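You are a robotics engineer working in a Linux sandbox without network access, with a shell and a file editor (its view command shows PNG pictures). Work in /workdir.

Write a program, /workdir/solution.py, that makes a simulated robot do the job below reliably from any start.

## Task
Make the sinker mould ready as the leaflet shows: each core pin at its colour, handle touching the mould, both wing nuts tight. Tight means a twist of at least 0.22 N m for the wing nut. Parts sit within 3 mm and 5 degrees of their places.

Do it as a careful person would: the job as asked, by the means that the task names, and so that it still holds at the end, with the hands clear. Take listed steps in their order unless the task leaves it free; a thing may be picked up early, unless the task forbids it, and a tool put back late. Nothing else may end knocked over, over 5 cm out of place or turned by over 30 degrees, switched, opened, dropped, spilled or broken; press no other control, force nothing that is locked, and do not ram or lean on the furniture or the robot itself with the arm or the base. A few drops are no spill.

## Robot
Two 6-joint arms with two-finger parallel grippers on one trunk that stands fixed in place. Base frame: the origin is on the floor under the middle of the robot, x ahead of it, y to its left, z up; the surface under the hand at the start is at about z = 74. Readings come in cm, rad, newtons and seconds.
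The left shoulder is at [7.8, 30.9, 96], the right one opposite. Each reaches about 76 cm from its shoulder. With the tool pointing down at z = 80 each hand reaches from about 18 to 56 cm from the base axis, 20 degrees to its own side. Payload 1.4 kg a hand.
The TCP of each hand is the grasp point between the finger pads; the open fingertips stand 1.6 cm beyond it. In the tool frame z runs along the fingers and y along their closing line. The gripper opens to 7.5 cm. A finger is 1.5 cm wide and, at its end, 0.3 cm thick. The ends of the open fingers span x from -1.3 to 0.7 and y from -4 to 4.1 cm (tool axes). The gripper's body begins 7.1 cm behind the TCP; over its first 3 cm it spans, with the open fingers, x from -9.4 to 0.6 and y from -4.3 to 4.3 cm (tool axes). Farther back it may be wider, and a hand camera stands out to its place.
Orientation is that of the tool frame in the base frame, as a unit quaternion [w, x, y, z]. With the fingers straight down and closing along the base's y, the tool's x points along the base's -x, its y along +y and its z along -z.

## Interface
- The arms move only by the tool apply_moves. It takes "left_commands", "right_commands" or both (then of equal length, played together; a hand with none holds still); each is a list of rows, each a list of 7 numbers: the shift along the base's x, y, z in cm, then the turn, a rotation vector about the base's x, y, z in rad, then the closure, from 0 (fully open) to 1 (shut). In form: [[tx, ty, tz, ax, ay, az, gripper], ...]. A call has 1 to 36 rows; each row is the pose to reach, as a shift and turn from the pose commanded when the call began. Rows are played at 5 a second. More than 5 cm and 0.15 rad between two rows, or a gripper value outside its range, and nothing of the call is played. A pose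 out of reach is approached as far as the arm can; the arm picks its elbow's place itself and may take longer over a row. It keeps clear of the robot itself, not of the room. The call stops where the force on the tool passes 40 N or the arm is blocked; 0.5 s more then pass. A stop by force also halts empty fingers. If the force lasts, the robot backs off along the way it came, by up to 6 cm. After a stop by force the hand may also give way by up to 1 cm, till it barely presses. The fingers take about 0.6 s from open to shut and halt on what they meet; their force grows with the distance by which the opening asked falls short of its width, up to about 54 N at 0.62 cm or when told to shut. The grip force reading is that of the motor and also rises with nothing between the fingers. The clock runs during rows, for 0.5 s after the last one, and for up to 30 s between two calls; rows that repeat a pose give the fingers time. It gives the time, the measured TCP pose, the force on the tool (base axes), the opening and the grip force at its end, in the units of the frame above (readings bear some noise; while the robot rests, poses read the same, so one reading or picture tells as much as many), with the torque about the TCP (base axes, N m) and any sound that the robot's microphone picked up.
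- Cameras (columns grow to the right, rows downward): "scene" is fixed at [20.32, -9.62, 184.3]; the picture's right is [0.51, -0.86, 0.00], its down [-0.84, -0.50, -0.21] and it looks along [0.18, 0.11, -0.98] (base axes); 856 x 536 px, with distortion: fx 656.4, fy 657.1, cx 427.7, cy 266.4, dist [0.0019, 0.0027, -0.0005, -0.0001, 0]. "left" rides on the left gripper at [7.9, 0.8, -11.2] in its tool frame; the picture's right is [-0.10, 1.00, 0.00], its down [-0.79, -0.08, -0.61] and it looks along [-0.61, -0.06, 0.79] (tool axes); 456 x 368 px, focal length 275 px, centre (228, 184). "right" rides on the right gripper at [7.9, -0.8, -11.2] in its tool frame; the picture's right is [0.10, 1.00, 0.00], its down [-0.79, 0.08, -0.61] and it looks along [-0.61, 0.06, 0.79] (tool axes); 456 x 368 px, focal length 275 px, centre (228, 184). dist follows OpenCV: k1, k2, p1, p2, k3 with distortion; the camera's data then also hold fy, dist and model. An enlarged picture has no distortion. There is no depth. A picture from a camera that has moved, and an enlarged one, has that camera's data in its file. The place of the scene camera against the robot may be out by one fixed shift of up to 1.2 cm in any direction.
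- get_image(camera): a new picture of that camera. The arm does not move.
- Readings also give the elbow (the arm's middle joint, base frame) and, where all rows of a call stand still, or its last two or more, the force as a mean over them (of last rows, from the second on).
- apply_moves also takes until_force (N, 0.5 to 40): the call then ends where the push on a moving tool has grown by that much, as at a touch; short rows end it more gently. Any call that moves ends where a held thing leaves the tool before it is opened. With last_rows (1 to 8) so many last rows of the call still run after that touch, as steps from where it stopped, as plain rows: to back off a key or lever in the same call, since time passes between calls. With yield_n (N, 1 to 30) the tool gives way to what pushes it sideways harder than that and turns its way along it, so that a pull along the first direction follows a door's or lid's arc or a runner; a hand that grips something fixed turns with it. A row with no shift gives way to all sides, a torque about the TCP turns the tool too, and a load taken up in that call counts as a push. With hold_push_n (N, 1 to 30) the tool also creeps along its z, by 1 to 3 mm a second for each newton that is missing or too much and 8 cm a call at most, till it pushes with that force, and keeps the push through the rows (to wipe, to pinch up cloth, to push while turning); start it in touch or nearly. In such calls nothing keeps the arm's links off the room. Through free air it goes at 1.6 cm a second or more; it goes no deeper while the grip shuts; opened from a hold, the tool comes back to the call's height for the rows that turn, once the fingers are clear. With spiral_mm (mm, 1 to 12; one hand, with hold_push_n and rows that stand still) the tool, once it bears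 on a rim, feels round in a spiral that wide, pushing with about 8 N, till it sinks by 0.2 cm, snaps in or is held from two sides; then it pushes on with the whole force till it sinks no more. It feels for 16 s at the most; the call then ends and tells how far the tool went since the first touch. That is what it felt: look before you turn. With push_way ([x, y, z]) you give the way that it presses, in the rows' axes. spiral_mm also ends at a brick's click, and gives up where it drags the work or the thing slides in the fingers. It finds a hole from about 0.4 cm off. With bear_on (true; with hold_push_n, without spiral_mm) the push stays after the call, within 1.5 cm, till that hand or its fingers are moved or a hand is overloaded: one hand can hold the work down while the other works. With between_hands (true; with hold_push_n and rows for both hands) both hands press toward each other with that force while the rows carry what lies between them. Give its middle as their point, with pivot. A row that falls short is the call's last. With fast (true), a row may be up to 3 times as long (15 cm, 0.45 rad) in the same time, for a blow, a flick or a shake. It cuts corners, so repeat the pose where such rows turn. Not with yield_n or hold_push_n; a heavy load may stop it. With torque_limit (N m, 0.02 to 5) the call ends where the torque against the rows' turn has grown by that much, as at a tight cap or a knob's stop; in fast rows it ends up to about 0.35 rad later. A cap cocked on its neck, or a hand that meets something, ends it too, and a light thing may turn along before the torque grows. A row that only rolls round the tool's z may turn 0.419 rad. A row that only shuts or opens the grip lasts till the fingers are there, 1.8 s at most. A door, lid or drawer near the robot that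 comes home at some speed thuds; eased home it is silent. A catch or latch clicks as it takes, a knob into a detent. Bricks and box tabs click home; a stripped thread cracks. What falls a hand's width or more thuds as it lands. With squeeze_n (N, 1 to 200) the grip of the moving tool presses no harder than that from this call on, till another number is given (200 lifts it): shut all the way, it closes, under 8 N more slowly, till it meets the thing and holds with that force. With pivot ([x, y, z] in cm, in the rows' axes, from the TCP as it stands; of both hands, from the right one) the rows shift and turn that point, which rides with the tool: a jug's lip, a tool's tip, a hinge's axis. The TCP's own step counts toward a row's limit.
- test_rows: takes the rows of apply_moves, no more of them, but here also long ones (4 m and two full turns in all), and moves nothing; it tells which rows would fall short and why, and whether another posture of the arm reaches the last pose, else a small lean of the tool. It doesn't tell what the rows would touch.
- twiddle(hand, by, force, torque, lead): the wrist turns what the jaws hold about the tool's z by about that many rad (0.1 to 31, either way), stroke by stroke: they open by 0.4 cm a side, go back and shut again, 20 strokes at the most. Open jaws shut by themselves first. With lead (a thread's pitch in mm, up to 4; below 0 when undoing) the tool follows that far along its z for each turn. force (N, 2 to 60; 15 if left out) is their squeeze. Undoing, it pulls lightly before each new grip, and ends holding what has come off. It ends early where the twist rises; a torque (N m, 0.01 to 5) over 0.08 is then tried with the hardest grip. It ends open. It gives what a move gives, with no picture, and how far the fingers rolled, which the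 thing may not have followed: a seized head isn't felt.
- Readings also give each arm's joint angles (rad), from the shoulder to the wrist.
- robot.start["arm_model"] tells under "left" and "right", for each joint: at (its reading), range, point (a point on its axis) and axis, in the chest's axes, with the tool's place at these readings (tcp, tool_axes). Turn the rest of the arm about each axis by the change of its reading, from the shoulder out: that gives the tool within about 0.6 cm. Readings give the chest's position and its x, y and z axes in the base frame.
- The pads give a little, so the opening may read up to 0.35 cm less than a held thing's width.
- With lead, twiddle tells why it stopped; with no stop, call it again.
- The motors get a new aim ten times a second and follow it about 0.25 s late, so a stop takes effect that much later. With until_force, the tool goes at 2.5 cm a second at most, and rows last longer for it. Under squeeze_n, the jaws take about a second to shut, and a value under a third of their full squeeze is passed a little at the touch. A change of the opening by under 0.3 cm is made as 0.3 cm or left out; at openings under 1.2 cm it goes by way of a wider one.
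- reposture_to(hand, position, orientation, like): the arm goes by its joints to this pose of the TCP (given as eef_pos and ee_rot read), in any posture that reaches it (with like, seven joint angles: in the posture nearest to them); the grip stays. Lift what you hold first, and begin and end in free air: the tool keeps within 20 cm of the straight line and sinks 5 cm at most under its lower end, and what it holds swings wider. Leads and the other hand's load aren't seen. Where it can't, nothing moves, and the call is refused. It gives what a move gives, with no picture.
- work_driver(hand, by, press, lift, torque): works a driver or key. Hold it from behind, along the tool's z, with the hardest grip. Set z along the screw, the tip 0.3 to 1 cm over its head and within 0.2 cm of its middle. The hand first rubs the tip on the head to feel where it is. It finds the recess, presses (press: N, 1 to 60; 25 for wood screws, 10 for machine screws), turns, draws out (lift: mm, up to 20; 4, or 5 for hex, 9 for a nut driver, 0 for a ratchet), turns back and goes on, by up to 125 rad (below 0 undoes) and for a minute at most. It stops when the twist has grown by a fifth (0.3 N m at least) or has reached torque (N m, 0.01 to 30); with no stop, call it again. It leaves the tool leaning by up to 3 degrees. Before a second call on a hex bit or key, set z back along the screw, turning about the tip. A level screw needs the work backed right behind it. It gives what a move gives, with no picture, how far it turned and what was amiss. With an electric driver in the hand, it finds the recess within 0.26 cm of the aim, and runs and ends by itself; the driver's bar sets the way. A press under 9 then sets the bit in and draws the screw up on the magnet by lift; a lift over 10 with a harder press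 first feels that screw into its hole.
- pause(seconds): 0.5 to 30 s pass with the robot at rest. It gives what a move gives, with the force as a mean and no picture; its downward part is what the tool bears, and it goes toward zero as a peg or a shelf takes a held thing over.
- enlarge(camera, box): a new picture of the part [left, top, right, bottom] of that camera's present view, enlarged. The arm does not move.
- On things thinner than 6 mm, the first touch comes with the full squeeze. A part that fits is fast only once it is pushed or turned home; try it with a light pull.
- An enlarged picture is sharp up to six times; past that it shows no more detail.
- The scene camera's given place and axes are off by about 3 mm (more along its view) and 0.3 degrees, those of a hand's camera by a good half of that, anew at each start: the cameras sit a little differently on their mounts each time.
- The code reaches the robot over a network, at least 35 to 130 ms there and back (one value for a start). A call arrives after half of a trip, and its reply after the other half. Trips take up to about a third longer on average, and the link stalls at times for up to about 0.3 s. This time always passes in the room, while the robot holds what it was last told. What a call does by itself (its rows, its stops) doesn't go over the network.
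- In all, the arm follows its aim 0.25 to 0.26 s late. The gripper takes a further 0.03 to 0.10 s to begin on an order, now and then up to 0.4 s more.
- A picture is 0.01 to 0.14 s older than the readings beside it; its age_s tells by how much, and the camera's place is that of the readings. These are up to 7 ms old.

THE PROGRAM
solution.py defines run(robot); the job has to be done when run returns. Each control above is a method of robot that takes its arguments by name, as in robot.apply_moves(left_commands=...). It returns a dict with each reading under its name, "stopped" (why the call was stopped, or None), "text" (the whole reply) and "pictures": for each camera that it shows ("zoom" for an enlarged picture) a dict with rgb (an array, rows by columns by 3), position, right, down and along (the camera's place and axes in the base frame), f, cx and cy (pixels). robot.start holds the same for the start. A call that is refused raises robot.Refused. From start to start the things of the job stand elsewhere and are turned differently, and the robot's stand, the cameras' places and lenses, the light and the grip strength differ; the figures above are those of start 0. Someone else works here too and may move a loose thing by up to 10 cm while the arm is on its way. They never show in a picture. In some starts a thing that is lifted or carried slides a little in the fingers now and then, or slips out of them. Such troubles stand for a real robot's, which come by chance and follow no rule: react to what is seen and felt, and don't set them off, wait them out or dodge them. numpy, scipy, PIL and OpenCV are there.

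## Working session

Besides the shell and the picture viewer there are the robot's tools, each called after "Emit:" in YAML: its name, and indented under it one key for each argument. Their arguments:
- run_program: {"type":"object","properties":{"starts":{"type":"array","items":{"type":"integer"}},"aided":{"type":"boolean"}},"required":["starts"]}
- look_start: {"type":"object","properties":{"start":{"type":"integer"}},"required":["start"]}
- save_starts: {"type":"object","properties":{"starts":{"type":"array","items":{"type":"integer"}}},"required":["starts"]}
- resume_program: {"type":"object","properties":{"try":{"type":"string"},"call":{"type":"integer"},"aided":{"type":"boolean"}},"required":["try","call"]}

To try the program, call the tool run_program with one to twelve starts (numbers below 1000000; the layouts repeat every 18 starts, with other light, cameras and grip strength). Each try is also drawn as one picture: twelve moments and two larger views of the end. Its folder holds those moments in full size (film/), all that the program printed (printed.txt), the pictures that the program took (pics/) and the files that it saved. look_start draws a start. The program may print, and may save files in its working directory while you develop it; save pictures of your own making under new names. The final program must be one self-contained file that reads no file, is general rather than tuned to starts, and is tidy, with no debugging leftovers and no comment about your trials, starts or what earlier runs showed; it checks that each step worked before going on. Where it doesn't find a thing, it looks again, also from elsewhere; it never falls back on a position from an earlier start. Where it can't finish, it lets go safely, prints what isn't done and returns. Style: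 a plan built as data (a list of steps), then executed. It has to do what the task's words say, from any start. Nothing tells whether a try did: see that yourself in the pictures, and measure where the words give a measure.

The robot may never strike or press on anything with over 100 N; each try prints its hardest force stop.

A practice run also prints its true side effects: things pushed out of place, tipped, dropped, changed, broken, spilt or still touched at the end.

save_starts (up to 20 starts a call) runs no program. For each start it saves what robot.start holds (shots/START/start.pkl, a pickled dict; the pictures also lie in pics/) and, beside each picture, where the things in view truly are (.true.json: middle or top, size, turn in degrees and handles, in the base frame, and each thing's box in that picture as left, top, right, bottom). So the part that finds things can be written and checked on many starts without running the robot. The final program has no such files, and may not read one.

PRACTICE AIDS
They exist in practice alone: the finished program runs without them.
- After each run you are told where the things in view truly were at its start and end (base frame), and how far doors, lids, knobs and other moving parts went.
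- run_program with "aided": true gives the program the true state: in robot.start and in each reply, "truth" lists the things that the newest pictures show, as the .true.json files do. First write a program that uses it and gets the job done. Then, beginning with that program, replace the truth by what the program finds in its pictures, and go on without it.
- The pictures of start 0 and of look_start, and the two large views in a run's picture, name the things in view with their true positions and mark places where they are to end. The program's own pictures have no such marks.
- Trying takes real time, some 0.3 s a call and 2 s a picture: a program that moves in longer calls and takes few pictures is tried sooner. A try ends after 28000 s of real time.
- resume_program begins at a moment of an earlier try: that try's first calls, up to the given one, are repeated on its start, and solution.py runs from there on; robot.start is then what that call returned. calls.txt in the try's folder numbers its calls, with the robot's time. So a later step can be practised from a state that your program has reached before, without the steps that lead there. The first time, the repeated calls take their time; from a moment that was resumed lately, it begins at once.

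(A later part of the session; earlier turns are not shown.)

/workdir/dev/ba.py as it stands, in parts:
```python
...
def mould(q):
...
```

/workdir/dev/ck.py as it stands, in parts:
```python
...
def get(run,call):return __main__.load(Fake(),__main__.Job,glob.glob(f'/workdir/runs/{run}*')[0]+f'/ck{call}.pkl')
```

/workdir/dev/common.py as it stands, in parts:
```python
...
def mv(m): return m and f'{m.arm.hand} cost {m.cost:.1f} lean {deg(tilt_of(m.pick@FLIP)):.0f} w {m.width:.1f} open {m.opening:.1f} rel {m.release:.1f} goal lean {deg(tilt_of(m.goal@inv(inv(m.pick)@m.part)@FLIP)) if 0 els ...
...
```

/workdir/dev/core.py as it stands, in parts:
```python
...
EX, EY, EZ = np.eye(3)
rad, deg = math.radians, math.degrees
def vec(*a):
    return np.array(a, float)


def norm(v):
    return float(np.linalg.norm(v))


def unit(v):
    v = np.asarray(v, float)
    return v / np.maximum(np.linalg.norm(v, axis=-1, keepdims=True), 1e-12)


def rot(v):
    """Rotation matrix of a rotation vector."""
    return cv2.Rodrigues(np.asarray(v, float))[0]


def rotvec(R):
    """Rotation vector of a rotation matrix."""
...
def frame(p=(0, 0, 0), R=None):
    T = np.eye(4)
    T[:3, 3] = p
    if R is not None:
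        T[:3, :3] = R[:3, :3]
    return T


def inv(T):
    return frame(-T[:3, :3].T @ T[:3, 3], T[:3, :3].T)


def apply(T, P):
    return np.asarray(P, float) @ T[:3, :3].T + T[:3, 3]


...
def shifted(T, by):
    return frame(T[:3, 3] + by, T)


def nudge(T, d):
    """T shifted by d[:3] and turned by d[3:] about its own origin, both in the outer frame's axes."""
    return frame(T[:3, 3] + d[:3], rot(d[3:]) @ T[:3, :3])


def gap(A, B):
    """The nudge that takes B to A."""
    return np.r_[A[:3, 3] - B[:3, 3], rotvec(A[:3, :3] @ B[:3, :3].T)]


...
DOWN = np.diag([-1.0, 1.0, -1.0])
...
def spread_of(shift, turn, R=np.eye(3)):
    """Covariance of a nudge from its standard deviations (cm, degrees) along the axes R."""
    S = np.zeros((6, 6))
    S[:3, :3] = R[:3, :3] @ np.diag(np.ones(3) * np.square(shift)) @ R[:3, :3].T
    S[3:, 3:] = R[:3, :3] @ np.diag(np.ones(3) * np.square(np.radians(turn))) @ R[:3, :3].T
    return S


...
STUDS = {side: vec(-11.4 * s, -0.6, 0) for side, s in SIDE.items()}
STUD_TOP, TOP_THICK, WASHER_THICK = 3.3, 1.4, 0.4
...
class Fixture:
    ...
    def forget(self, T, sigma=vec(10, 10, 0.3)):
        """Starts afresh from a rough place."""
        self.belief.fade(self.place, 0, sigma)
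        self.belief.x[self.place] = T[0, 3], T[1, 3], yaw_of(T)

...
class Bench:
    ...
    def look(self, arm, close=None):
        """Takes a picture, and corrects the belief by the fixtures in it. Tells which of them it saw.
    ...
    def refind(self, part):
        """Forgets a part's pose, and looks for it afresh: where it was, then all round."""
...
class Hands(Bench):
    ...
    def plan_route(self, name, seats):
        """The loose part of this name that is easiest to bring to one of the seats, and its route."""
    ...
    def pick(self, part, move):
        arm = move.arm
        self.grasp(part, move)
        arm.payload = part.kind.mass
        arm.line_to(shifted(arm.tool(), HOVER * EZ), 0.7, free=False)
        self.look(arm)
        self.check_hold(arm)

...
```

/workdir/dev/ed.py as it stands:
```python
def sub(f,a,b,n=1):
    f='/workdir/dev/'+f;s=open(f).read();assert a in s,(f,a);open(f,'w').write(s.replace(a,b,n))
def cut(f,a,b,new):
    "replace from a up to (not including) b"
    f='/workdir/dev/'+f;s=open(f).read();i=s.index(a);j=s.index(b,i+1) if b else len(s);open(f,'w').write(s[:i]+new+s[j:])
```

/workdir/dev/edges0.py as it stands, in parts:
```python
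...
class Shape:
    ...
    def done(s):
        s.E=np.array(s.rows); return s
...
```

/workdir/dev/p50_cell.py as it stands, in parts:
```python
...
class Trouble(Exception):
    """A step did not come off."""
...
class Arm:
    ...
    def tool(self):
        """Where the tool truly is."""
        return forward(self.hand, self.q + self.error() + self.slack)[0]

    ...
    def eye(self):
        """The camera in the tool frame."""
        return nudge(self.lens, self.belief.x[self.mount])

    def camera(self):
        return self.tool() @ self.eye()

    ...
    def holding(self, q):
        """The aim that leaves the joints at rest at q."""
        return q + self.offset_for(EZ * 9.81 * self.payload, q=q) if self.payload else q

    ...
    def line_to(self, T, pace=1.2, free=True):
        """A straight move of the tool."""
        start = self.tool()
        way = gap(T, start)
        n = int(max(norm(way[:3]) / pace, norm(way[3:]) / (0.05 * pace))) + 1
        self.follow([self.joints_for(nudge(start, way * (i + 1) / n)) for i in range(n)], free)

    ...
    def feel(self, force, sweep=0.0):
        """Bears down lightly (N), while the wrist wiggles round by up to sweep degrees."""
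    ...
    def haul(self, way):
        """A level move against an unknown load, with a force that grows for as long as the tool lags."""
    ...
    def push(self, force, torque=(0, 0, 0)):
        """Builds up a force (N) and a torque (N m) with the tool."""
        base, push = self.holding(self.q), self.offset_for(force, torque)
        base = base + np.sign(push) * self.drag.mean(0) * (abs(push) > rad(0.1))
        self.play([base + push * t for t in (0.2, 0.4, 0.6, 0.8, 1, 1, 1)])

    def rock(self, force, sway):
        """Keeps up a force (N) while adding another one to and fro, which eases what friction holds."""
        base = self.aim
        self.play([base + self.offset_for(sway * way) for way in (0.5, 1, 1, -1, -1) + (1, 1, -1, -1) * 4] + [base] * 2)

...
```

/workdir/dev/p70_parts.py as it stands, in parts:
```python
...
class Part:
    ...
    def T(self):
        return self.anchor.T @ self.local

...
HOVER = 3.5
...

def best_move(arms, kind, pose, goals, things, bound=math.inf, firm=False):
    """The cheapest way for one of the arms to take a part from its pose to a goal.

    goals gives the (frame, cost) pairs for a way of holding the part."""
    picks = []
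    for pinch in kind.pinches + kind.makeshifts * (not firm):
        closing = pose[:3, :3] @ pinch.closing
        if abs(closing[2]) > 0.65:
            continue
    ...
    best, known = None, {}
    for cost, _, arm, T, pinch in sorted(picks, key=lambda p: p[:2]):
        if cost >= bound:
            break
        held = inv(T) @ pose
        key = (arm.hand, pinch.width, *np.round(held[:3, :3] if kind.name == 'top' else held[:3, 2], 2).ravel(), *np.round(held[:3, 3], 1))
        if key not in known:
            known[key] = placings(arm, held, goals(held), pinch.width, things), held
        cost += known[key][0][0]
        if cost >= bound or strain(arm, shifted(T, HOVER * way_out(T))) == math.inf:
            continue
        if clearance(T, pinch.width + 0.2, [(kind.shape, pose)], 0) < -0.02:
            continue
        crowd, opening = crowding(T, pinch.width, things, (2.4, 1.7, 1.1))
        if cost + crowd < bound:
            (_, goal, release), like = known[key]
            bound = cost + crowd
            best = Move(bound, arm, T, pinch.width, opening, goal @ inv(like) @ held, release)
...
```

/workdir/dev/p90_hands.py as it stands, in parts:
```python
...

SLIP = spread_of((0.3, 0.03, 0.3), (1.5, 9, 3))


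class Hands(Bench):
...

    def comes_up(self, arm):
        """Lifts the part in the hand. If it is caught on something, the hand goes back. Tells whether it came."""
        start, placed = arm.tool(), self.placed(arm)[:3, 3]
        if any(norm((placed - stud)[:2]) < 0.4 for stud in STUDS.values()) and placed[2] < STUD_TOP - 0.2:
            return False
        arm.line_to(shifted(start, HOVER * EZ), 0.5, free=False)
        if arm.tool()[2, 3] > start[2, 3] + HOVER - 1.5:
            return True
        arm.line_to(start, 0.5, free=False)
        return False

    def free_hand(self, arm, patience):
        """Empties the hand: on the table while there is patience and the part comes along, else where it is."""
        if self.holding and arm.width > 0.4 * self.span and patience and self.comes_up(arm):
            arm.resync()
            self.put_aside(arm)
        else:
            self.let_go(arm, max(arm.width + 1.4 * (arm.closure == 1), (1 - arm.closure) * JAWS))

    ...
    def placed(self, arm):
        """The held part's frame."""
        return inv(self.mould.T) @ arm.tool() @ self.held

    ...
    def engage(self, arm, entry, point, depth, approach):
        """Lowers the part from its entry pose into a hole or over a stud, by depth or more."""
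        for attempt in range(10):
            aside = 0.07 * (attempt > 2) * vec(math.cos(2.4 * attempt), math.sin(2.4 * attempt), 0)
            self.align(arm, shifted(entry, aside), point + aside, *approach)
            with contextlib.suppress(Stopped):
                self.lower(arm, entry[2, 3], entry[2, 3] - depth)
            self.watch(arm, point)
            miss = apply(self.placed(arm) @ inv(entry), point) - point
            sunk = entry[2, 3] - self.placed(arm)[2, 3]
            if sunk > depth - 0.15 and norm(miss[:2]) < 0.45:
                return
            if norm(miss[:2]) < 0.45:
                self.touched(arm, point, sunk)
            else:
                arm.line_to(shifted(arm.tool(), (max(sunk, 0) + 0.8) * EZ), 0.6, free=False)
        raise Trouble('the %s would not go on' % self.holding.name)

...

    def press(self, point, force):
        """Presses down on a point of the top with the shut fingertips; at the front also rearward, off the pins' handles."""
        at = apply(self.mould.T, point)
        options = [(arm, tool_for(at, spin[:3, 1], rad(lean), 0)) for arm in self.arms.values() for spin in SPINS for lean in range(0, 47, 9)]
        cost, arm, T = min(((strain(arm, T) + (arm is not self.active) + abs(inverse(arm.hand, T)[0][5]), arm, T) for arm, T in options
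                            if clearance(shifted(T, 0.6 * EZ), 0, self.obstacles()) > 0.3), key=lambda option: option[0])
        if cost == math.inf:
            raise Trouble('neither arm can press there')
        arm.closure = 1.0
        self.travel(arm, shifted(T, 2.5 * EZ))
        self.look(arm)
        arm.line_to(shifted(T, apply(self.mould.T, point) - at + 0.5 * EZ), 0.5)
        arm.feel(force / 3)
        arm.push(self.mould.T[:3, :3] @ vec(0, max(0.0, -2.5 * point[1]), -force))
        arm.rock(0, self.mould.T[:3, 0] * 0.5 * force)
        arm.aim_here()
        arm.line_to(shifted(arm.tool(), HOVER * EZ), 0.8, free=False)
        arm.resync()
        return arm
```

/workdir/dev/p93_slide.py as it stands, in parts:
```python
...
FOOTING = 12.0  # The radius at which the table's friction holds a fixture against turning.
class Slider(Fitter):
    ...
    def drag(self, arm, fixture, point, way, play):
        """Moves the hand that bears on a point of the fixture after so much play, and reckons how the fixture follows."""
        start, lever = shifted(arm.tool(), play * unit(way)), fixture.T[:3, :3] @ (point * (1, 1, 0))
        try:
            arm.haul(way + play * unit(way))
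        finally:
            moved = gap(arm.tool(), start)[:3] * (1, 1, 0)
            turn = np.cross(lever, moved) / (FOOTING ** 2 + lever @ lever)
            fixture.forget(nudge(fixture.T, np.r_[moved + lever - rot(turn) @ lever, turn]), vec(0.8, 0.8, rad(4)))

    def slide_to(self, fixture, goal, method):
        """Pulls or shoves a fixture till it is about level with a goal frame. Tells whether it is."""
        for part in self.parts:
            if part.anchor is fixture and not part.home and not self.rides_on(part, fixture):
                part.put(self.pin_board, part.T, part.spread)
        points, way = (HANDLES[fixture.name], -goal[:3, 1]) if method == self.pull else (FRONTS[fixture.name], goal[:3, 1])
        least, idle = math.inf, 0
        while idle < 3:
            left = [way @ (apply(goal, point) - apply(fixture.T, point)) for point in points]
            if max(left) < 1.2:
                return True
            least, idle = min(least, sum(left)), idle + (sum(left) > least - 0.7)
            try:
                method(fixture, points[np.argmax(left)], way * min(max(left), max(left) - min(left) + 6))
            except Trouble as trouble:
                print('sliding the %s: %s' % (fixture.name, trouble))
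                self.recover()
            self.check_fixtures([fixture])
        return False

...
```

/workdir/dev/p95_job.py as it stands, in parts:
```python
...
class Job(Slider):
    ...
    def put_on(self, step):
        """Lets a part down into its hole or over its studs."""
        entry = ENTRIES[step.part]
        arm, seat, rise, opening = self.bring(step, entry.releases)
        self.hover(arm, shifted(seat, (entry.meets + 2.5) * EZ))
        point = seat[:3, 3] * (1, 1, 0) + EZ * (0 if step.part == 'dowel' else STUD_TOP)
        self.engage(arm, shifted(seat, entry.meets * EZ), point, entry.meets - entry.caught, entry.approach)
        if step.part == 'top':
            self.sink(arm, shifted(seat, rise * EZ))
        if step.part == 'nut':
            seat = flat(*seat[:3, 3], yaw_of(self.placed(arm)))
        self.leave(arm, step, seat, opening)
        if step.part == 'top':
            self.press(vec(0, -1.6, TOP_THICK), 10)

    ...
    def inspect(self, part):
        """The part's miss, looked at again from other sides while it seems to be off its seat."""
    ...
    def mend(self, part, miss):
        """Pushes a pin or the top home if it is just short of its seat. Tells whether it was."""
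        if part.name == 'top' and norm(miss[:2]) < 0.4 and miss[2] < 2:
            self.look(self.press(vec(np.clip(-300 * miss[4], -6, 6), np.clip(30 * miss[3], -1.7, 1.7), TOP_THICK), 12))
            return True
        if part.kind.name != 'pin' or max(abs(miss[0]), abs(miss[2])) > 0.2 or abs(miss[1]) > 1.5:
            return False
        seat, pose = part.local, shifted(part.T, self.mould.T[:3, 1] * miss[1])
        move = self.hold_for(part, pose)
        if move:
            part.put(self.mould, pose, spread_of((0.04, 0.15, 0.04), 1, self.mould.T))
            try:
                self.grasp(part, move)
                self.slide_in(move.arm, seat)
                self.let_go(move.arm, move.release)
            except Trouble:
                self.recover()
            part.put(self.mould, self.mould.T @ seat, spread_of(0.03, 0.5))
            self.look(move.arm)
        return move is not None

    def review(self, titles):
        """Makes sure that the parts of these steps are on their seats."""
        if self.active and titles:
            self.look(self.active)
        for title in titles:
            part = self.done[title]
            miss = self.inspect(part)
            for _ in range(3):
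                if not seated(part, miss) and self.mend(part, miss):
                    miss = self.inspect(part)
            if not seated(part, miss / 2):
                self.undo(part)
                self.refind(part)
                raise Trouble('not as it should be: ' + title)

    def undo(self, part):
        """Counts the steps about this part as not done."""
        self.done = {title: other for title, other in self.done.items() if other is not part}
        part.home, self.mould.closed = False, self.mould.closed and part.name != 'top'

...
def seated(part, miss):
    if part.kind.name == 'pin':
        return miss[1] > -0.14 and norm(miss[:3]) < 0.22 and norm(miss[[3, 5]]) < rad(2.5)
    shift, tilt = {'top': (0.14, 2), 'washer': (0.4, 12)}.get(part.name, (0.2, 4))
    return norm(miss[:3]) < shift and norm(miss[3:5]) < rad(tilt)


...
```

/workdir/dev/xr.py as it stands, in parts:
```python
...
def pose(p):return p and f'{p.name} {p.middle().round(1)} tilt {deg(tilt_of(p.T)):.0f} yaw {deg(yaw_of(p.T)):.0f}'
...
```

```bash
cd /workdir/dev; cat ed.py; cat > e.py <<'EOF'
from ed import *
sub('p70_parts.py','''def best_move(arms, kind,''','''def blindness(arm, held):
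    """The cost of holding the top so that it hides the mould's front from the hand's camera."""
    _, y, z = apply(inv(held), arm.eye()[:3, 3])
    return 15 * max(0.0, (y + 2.8) / (z - TOP_THICK) - 0.3)


def best_move(arms, kind,''')
sub('p70_parts.py','''        cost += known[key][0][0]
''','''        cost += known[key][0][0] + (blindness(arm, held) if firm and kind.name == 'top' else 0)
''')
cut('p90_hands.py','    def comes_up(self, arm):','    def free_hand(','''    def comes_up(self, arm):
        """Lifts the part in the hand, unless it is on a seat or a stud. If it is caught, the hand goes back. Tells whether it came."""
        start, (x, y, z) = arm.tool(), self.placed(arm)[:3, 3]
        axes = [vec(0, 0, 0)] if self.holding.name == 'top' else STUDS.values()
        if self.holding.home or (z < STUD_TOP - 0.2 and any(norm(axis[:2] - (x, y)) < 0.4 for axis in axes)):
            return False
        arm.line_to(shifted(start, HOVER * EZ), 0.5, free=False)
        if arm.tool()[2, 3] > start[2, 3] + 1:
            return True
        arm.line_to(start, 0.5, free=False)
        return False

''')
sub('p90_hands.py','''        arm.feel(force / 3)
        arm.push(self.mould.T[:3, :3] @ vec(0, max(0.0, -2.5 * point[1]), -force))
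        arm.rock(0, self.mould.T[:3, 0] * 0.5 * force)
''','''        with contextlib.suppress(Stopped):
            arm.feel(PRESS / 3)
            arm.push(self.mould.T[:3, :3] @ vec(0, max(0.0, -2.5 * point[1]), -PRESS))
            arm.rock(self.mould.T[:3, 0] * PRESS / 2)
''')
sub('p90_hands.py','def press(self, point, force):','def press(self, point):')
sub('p90_hands.py','''SLIP = spread_of((0.3, 0.03, 0.3), (1.5, 9, 3))
''','''SLIP = spread_of((0.3, 0.03, 0.3), (1.5, 9, 3))
PRESS = 12.0
''')
sub('p50_cell.py','''    def rock(self, force, sway):
        """Keeps up a force (N) while adding another one to and fro, which eases what friction holds."""''','''    def rock(self, sway):
        """Adds a force (N) to and fro to that which the tool exerts, to ease what friction holds."""''')
sub('p95_job.py','self.press(vec(0, -1.6, TOP_THICK), 10)','self.press(vec(0, -1.6, TOP_THICK))')
sub('p95_job.py','TOP_THICK), 12))','TOP_THICK)))')
cut('p95_job.py','    def review(self, titles):','    def undo(','''    def sits(self, part):
        """Whether the part is on its seat, after a few pushes if need be."""
        miss = self.inspect(part)
        for _ in range(4):
            if not seated(part, miss) and self.mend(part, miss):
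                miss = self.inspect(part)
        return seated(part, miss / 2)

    def review(self, titles):
        """Makes sure that the parts of these steps are on their seats, and finds those that are not."""
        astray = []
        if self.active and titles:
            self.look(self.active)
        for part, title in {self.done[title]: title for title in titles}.items():
            if not self.sits(part):
                self.undo(part)
                self.refind(part)
                astray.append(title)
        if astray:
            raise Trouble('not as it should be: ' + '; '.join(astray))

''')
cut('p93_slide.py','        try:\n            arm.haul(','    def slide_to(','''        with contextlib.suppress(Stopped):
            arm.haul(way + play * unit(way))
        moved = gap(arm.tool(), start)[:3] * (1, 1, 0)
        turn = np.cross(lever, moved) / (FOOTING ** 2 + lever @ lever)
        fixture.forget(nudge(fixture.T, np.r_[moved + lever - rot(turn) @ lever, turn]), vec(0.8, 0.8, rad(4)))

''')
EOF
python e.py; python build.py xr.py; cat common.py; cat ck.py; cat t30.py
```

```text
def sub(f,a,b,n=1):
    f='/workdir/dev/'+f;s=open(f).read();assert a in s,(f,a);open(f,'w').write(s.replace(a,b,n))
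def cut(f,a,b,new):
    "replace from a up to (not including) b"
    f='/workdir/dev/'+f;s=open(f).read();i=s.index(a);j=s.index(b,i+1) if b else len(s);open(f,'w').write(s[:i]+new+s[j:])
import pickle,time,traceback
np.set_printoptions(precision=2,suppress=True,linewidth=170)
exec(open('/workdir/dev/dbg.py').read())
def stock(B,right=True):
    for a in B.arms.values(): a.resync();B.park(a)
    for h,F in(('right',(B.mould,B.clamp_board)),('left',(B.pin_board,))):
        a=B.arms[h];P=B.survey(a,SURVEY)
        for f in F:
            ok=B.locate(f,a,P);log(f.name,ok,f.T[:2,3],round(deg(yaw_of(f.T)),1));B.calibrate(a,f)
        if h=='right': B.labels=B.read_labels();B.stock_clamps()
        else: B.calibrate(a,B.mould);B.stock_pins()
    B.hunt('dowel',2,B.pin_board.T[:3,3]);B.hunt('nut',2,B.clamp_board.T[:3,3])
    for p in B.parts:log(p.name,p.middle().round(1),round(deg(tilt_of(p.T))),round(deg(yaw_of(p.T))))
class Pk(pickle.Pickler):
    def persistent_id(s,o):
        if o is STATE.get('robot'):return 'robot'
        return CONST.get(id(o))
def consts():
    c={'MOULD':MOULD,'PB':PIN_BOARD,'CB':CLAMP_BOARD}
    for k,v in KINDS.items():c['k'+k]=v;c['s'+k]=v.shape
    return c
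CONST={id(v):k for k,v in consts().items()}
def save(B,tag=''):
    STATE['robot']=B.robot;V=[(a,a.__dict__.pop('wide',0),a.__dict__.pop('views',0),a.__dict__.pop('reply')) for a in B.arms.values()]
    Pk(open(f"ck{STATE['calls']}.pkl",'wb')).dump((B.__dict__|{'arms':{h:a.__dict__ for h,a in B.arms.items()}},B.active and B.active.hand) if 0 else plain(B));log('CHECKPOINT',tag)
    for a,w,v,r in V:a.wide,a.views,a.reply=w,v,r
def plain(B):
    fx=list(B.fixtures)
    return dict(x=B.belief.x,P=B.belief.P,arms={h:{k:v for k,v in a.__dict__.items() if k not in('robot','belief')} for h,a in B.arms.items()},
      parts=[dict(p.__dict__,anchor=fx.index(p.anchor)) for p in B.parts],active=B.active and B.active.hand,holding=B.holding and B.parts.index(B.holding),
      rest={k:v for k,v in B.__dict__.items() if k not in('robot','belief','arms','mould','pin_board','clamp_board','fixtures','parts','active','holding','done','plan')},calls=STATE['calls'],done={t:B.parts.index(p) if p in B.parts else -1 for t,p in getattr(B,'done',{}).items()})
def load(robot,cls,f):
    class U(pickle.Unpickler):
        def persistent_load(s,k):return consts()[k]
    d=U(open(f,'rb')).load();st=robot.start;robot.start=pickle.load(open('/workdir/shots/0/start.pkl','rb'));B=cls(robot);robot.start=st
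    B.belief.x,B.belief.P=d['x'],d['P'];STATE['calls']=d['calls']
    for h,a in B.arms.items():a.__dict__.update(d['arms'][h])
    for f in B.fixtures:f.found=True
    for q in d['parts']:
        p=Part.__new__(Part);p.__dict__.update(q);p.anchor=B.fixtures[q['anchor']];B.parts.append(p)
    B.active=B.arms.get(d['active']);B.holding=None if d['holding'] is None else B.parts[d['holding']];B.__dict__.update(d['rest']);B.done={t:B.parts[i] if i>=0 else B.mould for t,i in d.get('done',{}).items()}
    if 'origin' in B.__dict__:
        B.origins={f.name:f.T for f in B.fixtures}|{'mould':B.origin};B.leaflet=B.origin@frame((0,17,-3))
    B.mould.closed=any(p.name=='top' for p in B.done.values())
    return B
def tru(name,B=None,near=None):
    "true centre in the true mould frame"
    if not STATE['truth0']:return ''
    tr=STATE['truth'];m=([t for t in tr if t['name']=='sinker mould'] or [STATE['mould']])[0];M=flat(*m['centre'][:2],77,rad(m['yaw']))@frame((0,2.1,0))
    return [(apply(inv(M),t['centre']).round(2).tolist(),t['tilt'],round(t['yaw']-m['yaw'])) for t in tr if name in t['name'] and norm(apply(inv(M),t['centre']))<16]
def mv(m): return m and f'{m.arm.hand} cost {m.cost:.1f} lean {deg(tilt_of(m.pick@FLIP)):.0f} w {m.width:.1f} open {m.opening:.1f} rel {m.release:.1f} goal lean {deg(tilt_of(m.goal@inv(inv(m.pick)@m.part)@FLIP)) if 0 else 0}'
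def where(B,a): 
    T=inv(B.mould.T)@a.tool()@B.held;return f'{T[:3,3]} z-axis {T[:3,2]} F {a.force}'
"ck.get(run,call) -> Job from a checkpoint, with the current core.py"
import glob,pickle,os,tempfile,__main__
os.chdir(tempfile.mkdtemp())
exec(open('/workdir/dev/core.py').read(),__main__.__dict__);exec(open('/workdir/dev/common.py').read(),__main__.__dict__)
class Fake:
    start=None
    class Refused(Exception):pass
def get(run,call):return __main__.load(Fake(),__main__.Job,glob.glob(f'/workdir/runs/{run}*')[0]+f'/ck{call}.pkl')
from dv import *
for s in range(18):
    t=[t for t in truth(s) if t['name']=='mould top'][0];c=vec(*t['centre'][:2])-(6,-30)
    print(s,t['centre'][:2],t['yaw'],'r %.1f'%norm(c),'skew %.0f'%(t['yaw']+90-deg(math.atan2(c[1],c[0]))),end=' | ')
```

```bash
cd /workdir/dev; cat > t31.py <<'EOF'
import ck
B=ck.get('032_start17',591)
t=time.time()
seats=[(B.mould.T@frame(r*EZ),r-0.2) for r in [0.2, 0.7, 1.2, 1.8, 2.4]]
p,r=B.plan_route('top',seats)
held=inv(r.move.pick)@p.T
print(pose(p) if 0 else p.T[:3,3],mv(r.move),r.stop,blindness(r.move.arm,held),np.degrees(rotvec(r.move.pick[:3,:3]@DOWN.T)),time.time()-t)
EOF
./r t31.py
```

```text
[ 53.14 -27.3   76.2 ] right cost 3.5 lean 21 w 5.8 open 7.5 rel 7.2 goal lean 0 None 0.0 [  0.76 -23.28  86.71] 0.47057294845581055
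```

Emit:
run_program:
  starts: [17,4,5,6,7,9]
  aided: true

```text
start 17: the program ran to its end; ended at 1850 s after 1427 calls; force stops 1, the hardest at 40 N; side effects: none; picture: runs/038_start17/film.png
truly, at the start (base frame, cm): sinker mould middle [45.5, 6.1, 77.1], turned -92.0 degrees; blue core pin middle [49.9, 39.7, 76.8], turned -83.0 degrees; red core pin middle [49.5, 43.3, 76.8], turned -83.0 degrees; yellow core pin middle [49.0, 46.9, 76.8], turned -83.0 degrees; red core pin middle [51.3, 29.0, 76.8], turned -83.0 degrees; blue core pin middle [50.4, 36.2, 76.8], turned -83.0 degrees; yellow core pin middle [50.8, 32.6, 76.8], turned -83.0 degrees; brass dowel middle [58.1, 43.0, 76.6], turned 97.0 degrees; brass dowel middle [67.7, 31.2, 75.4], turned -142.0 degrees; mould top middle [53.6, -27.3, 76.9], turned -94.0 degrees; thick washer middle [45.4, -16.6, 76.1], turned 86.0 degrees; thick washer middle [45.0, -21.6, 76.1], turned 86.0 degrees; wing nut middle [39.1, -26.8, 75.0], turned 50.0 degrees; wing nut middle [38.1, -39.8, 74.9], turned -66.0 degrees; pin board middle [51.4, 38.1, 75.5], turned -83.0 degrees; clamp board middle [49.1, -26.9, 75.2], turned -94.0 degrees
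truly, at the end (base frame, cm): sinker mould middle [45.5, 6.1, 77.1], turned -92.0 degrees; blue core pin middle [46.2, 1.5, 77.0], turned -91.0 degrees; red core pin middle [46.3, 4.5, 77.0], turned -91.0 degrees; yellow core pin middle [46.3, 7.5, 77.0], turned -91.0 degrees; red core pin middle [46.4, 10.5, 77.0], turned -92.0 degrees; blue core pin middle [46.5, 13.5, 77.0], turned -91.0 degrees; yellow core pin middle [46.1, -1.5, 77.0], turned -91.0 degrees; brass dowel middle [49.4, 15.7, 76.8], turned 101.0 degrees; brass dowel middle [48.9, -3.8, 76.8], turned 167.0 degrees; mould top middle [47.5, 6.0, 77.7], turned -92.0 degrees; thick washer middle [47.2, 17.4, 78.6], turned 119.0 degrees; thick washer middle [46.6, -5.4, 78.6], turned 87.0 degrees; wing nut middle [47.3, 17.4, 79.8], turned 140.0 degrees; wing nut middle [46.6, -5.4, 79.8], turned 26.0 degrees; pin board middle [51.4, 38.1, 75.5], turned -83.0 degrees; clamp board middle [49.1, -26.9, 75.2], turned -95.0 degrees
calls 1427 real 1254 s cpu 99
[1427 1254s] The mould is ready.

start 4: the program ran to its end; ended at 118 s after 70 calls; force stops 0; side effects: none; picture: runs/038_start4/film.png
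truly, at the start (base frame, cm): sinker mould middle [44.4, -5.5, 77.1], turned -99.0 degrees; blue core pin middle [46.9, 25.6, 76.8], turned -87.0 degrees; red core pin middle [46.7, 29.2, 76.8], turned -87.0 degrees; yellow core pin middle [46.5, 32.8, 76.8], turned -87.0 degrees; red core pin middle [47.5, 14.8, 76.8], turned -87.0 degrees; blue core pin middle [47.1, 22.0, 76.8], turned -87.0 degrees; yellow core pin middle [47.3, 18.4, 76.8], turned -87.0 degrees; brass dowel middle [55.3, 28.3, 76.6], turned 93.0 degrees; brass dowel middle [40.8, 12.1, 76.6], turned -24.0 degrees; mould top middle [57.9, -39.8, 76.9], turned -93.0 degrees; thick washer middle [49.5, -29.2, 76.1], turned 87.0 degrees; thick washer middle [49.2, -34.2, 76.1], turned 87.0 degrees; wing nut middle [39.5, -38.7, 75.0], turned 76.0 degrees; wing nut middle [50.1, -49.3, 76.2], turned 41.0 degrees; pin board middle [48.3, 23.9, 75.5], turned -87.0 degrees; clamp board middle [53.4, -39.5, 75.2], turned -93.0 degrees
truly, at the end (base frame, cm): sinker mould middle [44.4, -5.5, 77.1], turned -99.0 degrees; blue core pin middle [46.9, 25.6, 76.8], turned -87.0 degrees; red core pin middle [46.7, 29.2, 76.8], turned -87.0 degrees; yellow core pin middle [46.5, 32.8, 76.8], turned -87.0 degrees; red core pin middle [47.5, 14.8, 76.8], turned -87.0 degrees; blue core pin middle [47.1, 22.0, 76.8], turned -87.0 degrees; yellow core pin middle [47.3, 18.4, 76.8], turned -87.0 degrees; brass dowel middle [55.3, 28.3, 76.6], turned 93.0 degrees; brass dowel middle [40.8, 12.1, 76.6], turned -24.0 degrees; mould top middle [57.9, -39.8, 76.9], turned -93.0 degrees; thick washer middle [49.5, -29.2, 76.1], turned 87.0 degrees; thick washer middle [49.2, -34.2, 76.1], turned 87.0 degrees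; wing nut middle [39.5, -38.7, 75.0], turned 76.0 degrees; wing nut middle [50.1, -49.3, 76.2], turned 41.0 degrees; clamp board middle [53.4, -39.5, 75.2], turned -93.0 degrees; pin board middle [48.3, 23.9, 75.5], turned -87.0 degrees
calls 70 real 72 s cpu 16
[70 72s] Not done: the whole job

start 5: the program ran to its end; ended at 655 s after 287 calls; force stops 0; side effects: none; picture: runs/038_start5/film.png
truly, at the start (base frame, cm): sinker mould middle [46.5, -5.7, 77.1], turned -93.0 degrees; blue core pin middle [45.8, 29.0, 76.8], turned -88.0 degrees; red core pin middle [45.7, 32.6, 76.8], turned -88.0 degrees; yellow core pin middle [45.6, 36.2, 76.8], turned -88.0 degrees; red core pin middle [46.2, 18.2, 76.8], turned -88.0 degrees; blue core pin middle [45.9, 25.4, 76.8], turned -88.0 degrees; yellow core pin middle [46.1, 21.8, 76.8], turned -88.0 degrees; brass dowel middle [38.2, 35.5, 76.6], turned -79.0 degrees; mould top middle [54.7, -35.9, 76.9], turned -90.0 degrees; thick washer middle [45.8, -25.9, 76.1], turned 90.0 degrees; thick washer middle [45.8, -30.9, 76.1], turned 90.0 degrees; wing nut middle [39.8, -38.6, 75.0], turned 47.0 degrees; wing nut middle [37.4, -47.9, 75.0], turned -33.0 degrees; pin board middle [47.2, 27.2, 75.5], turned -88.0 degrees; clamp board middle [50.2, -35.9, 75.2], turned -90.0 degrees
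truly, at the end (base frame, cm): sinker mould middle [42.6, -5.2, 77.1], turned -97.0 degrees; blue core pin middle [45.8, 29.0, 76.8], turned -88.0 degrees; red core pin middle [45.7, 32.6, 76.8], turned -88.0 degrees; yellow core pin middle [45.6, 36.2, 76.8], turned -88.0 degrees; red core pin middle [46.2, 18.2, 76.8], turned -88.0 degrees; blue core pin middle [45.9, 25.4, 76.8], turned -88.0 degrees; yellow core pin middle [46.0, 21.8, 76.8], turned -88.0 degrees; brass dowel middle [47.4, 4.1, 76.8], turned 89.0 degrees; brass dowel middle [38.2, 35.5, 76.6], turned -79.0 degrees; mould top middle [54.7, -35.9, 76.9], turned -90.0 degrees; thick washer middle [45.8, -25.9, 76.1], turned 90.0 degrees; thick washer middle [45.8, -30.9, 76.1], turned 90.0 degrees; wing nut middle [39.8, -38.6, 75.0], turned 47.0 degrees; wing nut middle [37.4, -47.9, 75.0], turned -33.0 degrees; clamp board middle [50.2, -35.9, 75.2], turned -90.0 degrees; pin board middle [47.2, 27.2, 75.5], turned -88.0 degrees
calls 287 real 534 s cpu 295
[287 534s] Not done: right dowel in its hole; mould within reach for the pins; blue pin in groove 1; red pin in groove 2; yellow pin in groove 3; red

start 6: the program ran to its end; ended at 2296 s after 1777 calls; force stops 1, the hardest at 40 N; side effects: none; picture: runs/038_start6/film.png
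truly, at the start (base frame, cm): sinker mould middle [52.8, 0.0, 77.1], turned -89.0 degrees; blue core pin middle [55.4, 32.2, 76.8], turned -87.0 degrees; red core pin middle [55.2, 35.8, 76.8], turned -87.0 degrees; yellow core pin middle [54.9, 39.4, 76.8], turned -87.0 degrees; red core pin middle [56.0, 21.4, 76.8], turned -87.0 degrees; blue core pin middle [55.6, 28.6, 76.8], turned -87.0 degrees; yellow core pin middle [55.8, 25.0, 76.8], turned -87.0 degrees; brass dowel middle [63.7, 34.9, 76.6], turned 93.0 degrees; brass dowel middle [45.0, 42.7, 75.4], turned 4.0 degrees; mould top middle [59.7, -32.3, 76.9], turned -82.0 degrees; thick washer middle [49.4, -23.5, 76.1], turned 98.0 degrees; thick washer middle [50.1, -28.5, 76.1], turned 98.0 degrees; wing nut middle [44.8, -33.5, 75.0], turned 52.0 degrees; wing nut middle [53.9, -38.4, 76.2], turned 130.0 degrees; pin board middle [56.8, 30.5, 75.5], turned -87.0 degrees; clamp board middle [55.2, -32.9, 75.2], turned -82.0 degrees
truly, at the end (base frame, cm): sinker mould middle [53.6, -0.2, 77.1], turned -82.0 degrees; blue core pin middle [55.0, -4.5, 77.0], turned -83.0 degrees; red core pin middle [54.7, -1.6, 77.0], turned -82.0 degrees; yellow core pin middle [55.4, -7.4, 77.0], turned -83.0 degrees; red core pin middle [53.9, 4.4, 77.0], turned -82.0 degrees; blue core pin middle [53.5, 7.4, 77.0], turned -82.0 degrees; yellow core pin middle [54.2, 1.5, 77.0], turned -83.0 degrees; brass dowel middle [58.5, -9.3, 76.8], turned 64.0 degrees; mould top middle [55.7, 0.1, 77.7], turned -82.0 degrees; thick washer middle [53.5, 11.3, 78.6], turned 143.0 degrees; thick washer middle [56.5, -11.3, 78.6], turned 128.0 degrees; wing nut middle [56.5, -11.3, 79.8], turned 17.0 degrees; wing nut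 middle [53.6, 11.3, 79.8], turned -163.0 degrees; clamp board middle [55.2, -32.9, 75.2], turned -82.0 degrees; pin board middle [56.8, 30.5, 75.5], turned -87.0 degrees
calls 1777 real 1458 s cpu 103
[1777 1458s] The mould is ready.

start 7: the program ran to its end; ended at 1921 s after 1399 calls; force stops 1, the hardest at 40 N; side effects: none; picture: runs/038_start7/film.png
truly, at the start (base frame, cm): sinker mould middle [49.8, -0.6, 77.1], turned -83.0 degrees; blue core pin middle [57.3, 35.3, 76.8], turned -94.0 degrees; red core pin middle [57.5, 38.9, 76.8], turned -94.0 degrees; yellow core pin middle [57.8, 42.5, 76.8], turned -94.0 degrees; red core pin middle [56.6, 24.6, 76.8], turned -94.0 degrees; blue core pin middle [57.1, 31.7, 76.8], turned -94.0 degrees; yellow core pin middle [56.8, 28.2, 76.8], turned -94.0 degrees; brass dowel middle [65.9, 36.9, 76.6], turned 86.0 degrees; brass dowel middle [62.4, 45.1, 76.6], turned -152.0 degrees; mould top middle [61.6, -33.3, 76.9], turned -86.0 degrees; thick washer middle [51.9, -23.9, 76.1], turned 94.0 degrees; thick washer middle [52.3, -28.9, 76.1], turned 94.0 degrees; wing nut middle [42.9, -33.9, 75.0], turned -44.0 degrees; wing nut middle [51.7, -41.3, 76.2], turned 143.0 degrees; clamp board middle [57.1, -33.6, 75.2], turned -86.0 degrees; pin board middle [58.5, 33.4, 75.5], turned -94.0 degrees
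truly, at the end (base frame, cm): sinker mould middle [48.9, -0.6, 77.1], turned -85.0 degrees; yellow core pin middle [50.2, -8.0, 77.0], turned -86.0 degrees; brass dowel middle [53.4, -10.0, 76.8], turned 39.0 degrees; mould top middle [50.9, -0.4, 77.7], turned -85.0 degrees; thick washer middle [51.3, -11.8, 78.6], turned 109.0 degrees; wing nut middle [51.3, -11.8, 79.8], turned 34.0 degrees; clamp board middle [57.1, -33.6, 75.2], turned -86.0 degrees; pin board middle [58.5, 33.4, 75.5], turned -94.0 degrees
calls 1399 real 1240 s cpu 96
[1399 1239s] The mould is ready.

start 9: the program ran to its end; ended at 2000 s after 1419 calls; force stops 0; side effects: none; picture: runs/038_start9/film.png
truly, at the start (base frame, cm): sinker mould middle [50.7, -3.3, 77.1], turned -88.0 degrees; blue core pin middle [52.1, 29.1, 76.8], turned -94.0 degrees; red core pin middle [52.3, 32.7, 76.8], turned -94.0 degrees; yellow core pin middle [52.6, 36.3, 76.8], turned -94.0 degrees; red core pin middle [51.4, 18.4, 76.8], turned -94.0 degrees; blue core pin middle [51.8, 25.5, 76.8], turned -94.0 degrees; yellow core pin middle [51.6, 21.9, 76.8], turned -94.0 degrees; brass dowel middle [60.7, 30.8, 76.6], turned 86.0 degrees; brass dowel middle [40.3, 14.3, 75.4], turned -152.0 degrees; mould top middle [54.9, -34.0, 76.9], turned -87.0 degrees; thick washer middle [45.4, -24.5, 76.1], turned 93.0 degrees; thick washer middle [45.7, -29.5, 76.1], turned 93.0 degrees; wing nut middle [46.1, -36.5, 76.2], turned -87.0 degrees; wing nut middle [48.2, -55.2, 75.0], turned 15.0 degrees; clamp board middle [50.4, -34.2, 75.2], turned -87.0 degrees; pin board middle [53.3, 27.2, 75.5], turned -94.0 degrees
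truly, at the end (base frame, cm): sinker mould middle [49.7, -3.2, 77.1], turned -91.0 degrees; blue core pin middle [50.8, 4.2, 77.0], turned -91.0 degrees; red core pin middle [50.6, -4.8, 77.0], turned -91.0 degrees; yellow core pin middle [50.4, -10.7, 77.0], turned -92.0 degrees; red core pin middle [50.7, 1.2, 77.0], turned -91.0 degrees; blue core pin middle [50.5, -7.7, 77.0], turned -92.0 degrees; yellow core pin middle [50.7, -1.8, 77.0], turned -91.0 degrees; brass dowel middle [53.2, -13.1, 76.8], turned 49.0 degrees; brass dowel middle [53.7, 6.5, 76.8], turned 167.0 degrees; mould top middle [51.9, -3.3, 77.7], turned -92.0 degrees; thick washer middle [51.5, 8.1, 78.6], turned 133.0 degrees; thick washer middle [50.9, -14.7, 78.6], turned 134.0 degrees; wing nut middle [50.9, -14.6, 79.8], turned -17.0 degrees; wing nut middle [51.5, 8.2, 79.8], turned 11.0 degrees; clamp board middle [50.4, -34.2, 75.2], turned -87.0 degrees; pin board middle [53.3, 27.2, 75.5], turned -94.0 degrees
calls 1419 real 1293 s cpu 91
[1419 1293s] The mould is ready.
```

```bash
cd /workdir/dev; ./S 038; W=220 N=60 ./L 038_start4 0 100
```

```text
== 038_start17 1427 calls 1254s
  (rec3) 108:mw 108:ld 159:rd 222:mw 222:1 279:2 344:3 402:4 457:5 517:6 562:tw 562:to (press1) 
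  647 apply_moves stopped in row 5 (right hand): the force on the tool passed its limit at 40 N (the readings ar
   (press1,mend1) 666:cb 666:lw 733:rw 796:ln (set_d1) 883:rn (set_d1) 972:lnT (take_14,tq2) 1171:rnT (take_14,tq2) 1379:mi 
  1427 The mould is ready.
== 038_start4 70 calls 72s
  
  40 looking over the bench: the labels could not be read
  64 looking over the bench: the labels could not be read
  70 Not done: the whole job
== 038_start5 287 calls 534s
  (rec5) 132:mw (SURP2,drag2,check2) 173:ld 222:rd (rec1) 
  232 right dowel in its hole: the dowel is not where it was
   236:rd (rec1) 
  245 right dowel in its hole: the dowel is not where it was
   (check1) 257:rd 
  257 right dowel in its hole: neither arm can bring the dowel to its place
   261:rd 
  261 right dowel in its hole: neither arm can bring the dowel to its place
   (check1) 273:rd 
  273 right dowel in its hole: neither arm can bring the dowel to its place
   277:rd 
  277 right dowel in its hole: neither arm can bring the dowel to its place
   281:rd 
  281 right dowel in its hole: neither arm can bring the dowel to its place
  287 Not done: right dowel in its hole; mould within reach for the pins; blue pin in groove 1; red pin in groove 2; yellow pin in groove 3; red p
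== 038_start6 1777 calls 1458s
  (rec3) 108:mw (SURP3,drag3,check3) 170:ld 268:rd 320:mw 320:1 369:2 430:3 495:4 556:5 608:6 672:tw 672:to 
  734 apply_moves stopped in row 7 (right hand): the force on the tool passed its limit at 40 N (the readings ar
   (press1,mend4) 914:cb 914:lw 970:rw 1015:ln 1068:rn 1133:lnT (take_14,tq2) 1332:rnT (take_14,tq2) 1531:mi (SURP2,drag2,check2,mend4) 
  1777 The mould is ready.
== 038_start7 1399 calls 1239s
  (rec5) 128:mw (SURP2,drag2,check2) 172:ld 222:rd 295:mw 295:1 354:2 422:3 469:4 511:5 574:6 623:tw 623:to 
  691 apply_moves stopped in row 21 (right hand): the force on the tool passed its limit at 40 N (the readings a
   (press1) 709:cb 709:lw 761:rw 807:ln 851:rn 911:lnT (take_14,tq2) 1106:rnT (take_14,tq2) 1301:mi (SURP2,drag2,check2) 
  1399 The mould is ready.
== 038_start9 1419 calls 1293s
  (rec3) 108:mw (SURP3,drag3,check3) 170:ld 255:rd 319:mw 319:1 374:2 423:3 474:4 530:5 593:6 638:tw 638:to (press1) 719:cb 719:lw 774:rw 817:ln 876:rn 941:lnT (take_14,tq2) 1135:rnT (take_14,tq2) 1339:mi (SURP2,drag2,check2) 
  1419 The mould is ready.
[14 19s] < locate True cpu 7
[24 40s] < locate True cpu 6
[34 47s] < find_leaflet [-5.42 20.89 -3.2 ] 2 
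[40 51s] X take_stock Trouble('the labels could not be read')
[40 51s] looking over the bench: the labels could not be read
[44 52s] < recover None 
[58 65s] < find_leaflet [-5.42 20.83 -3.2 ] 2 
[64 69s] X take_stock Trouble('the labels could not be read')
[64 69s] looking over the bench: the labels could not be read
[68 71s] < recover None 
[70 72s] Not done: the whole job
```

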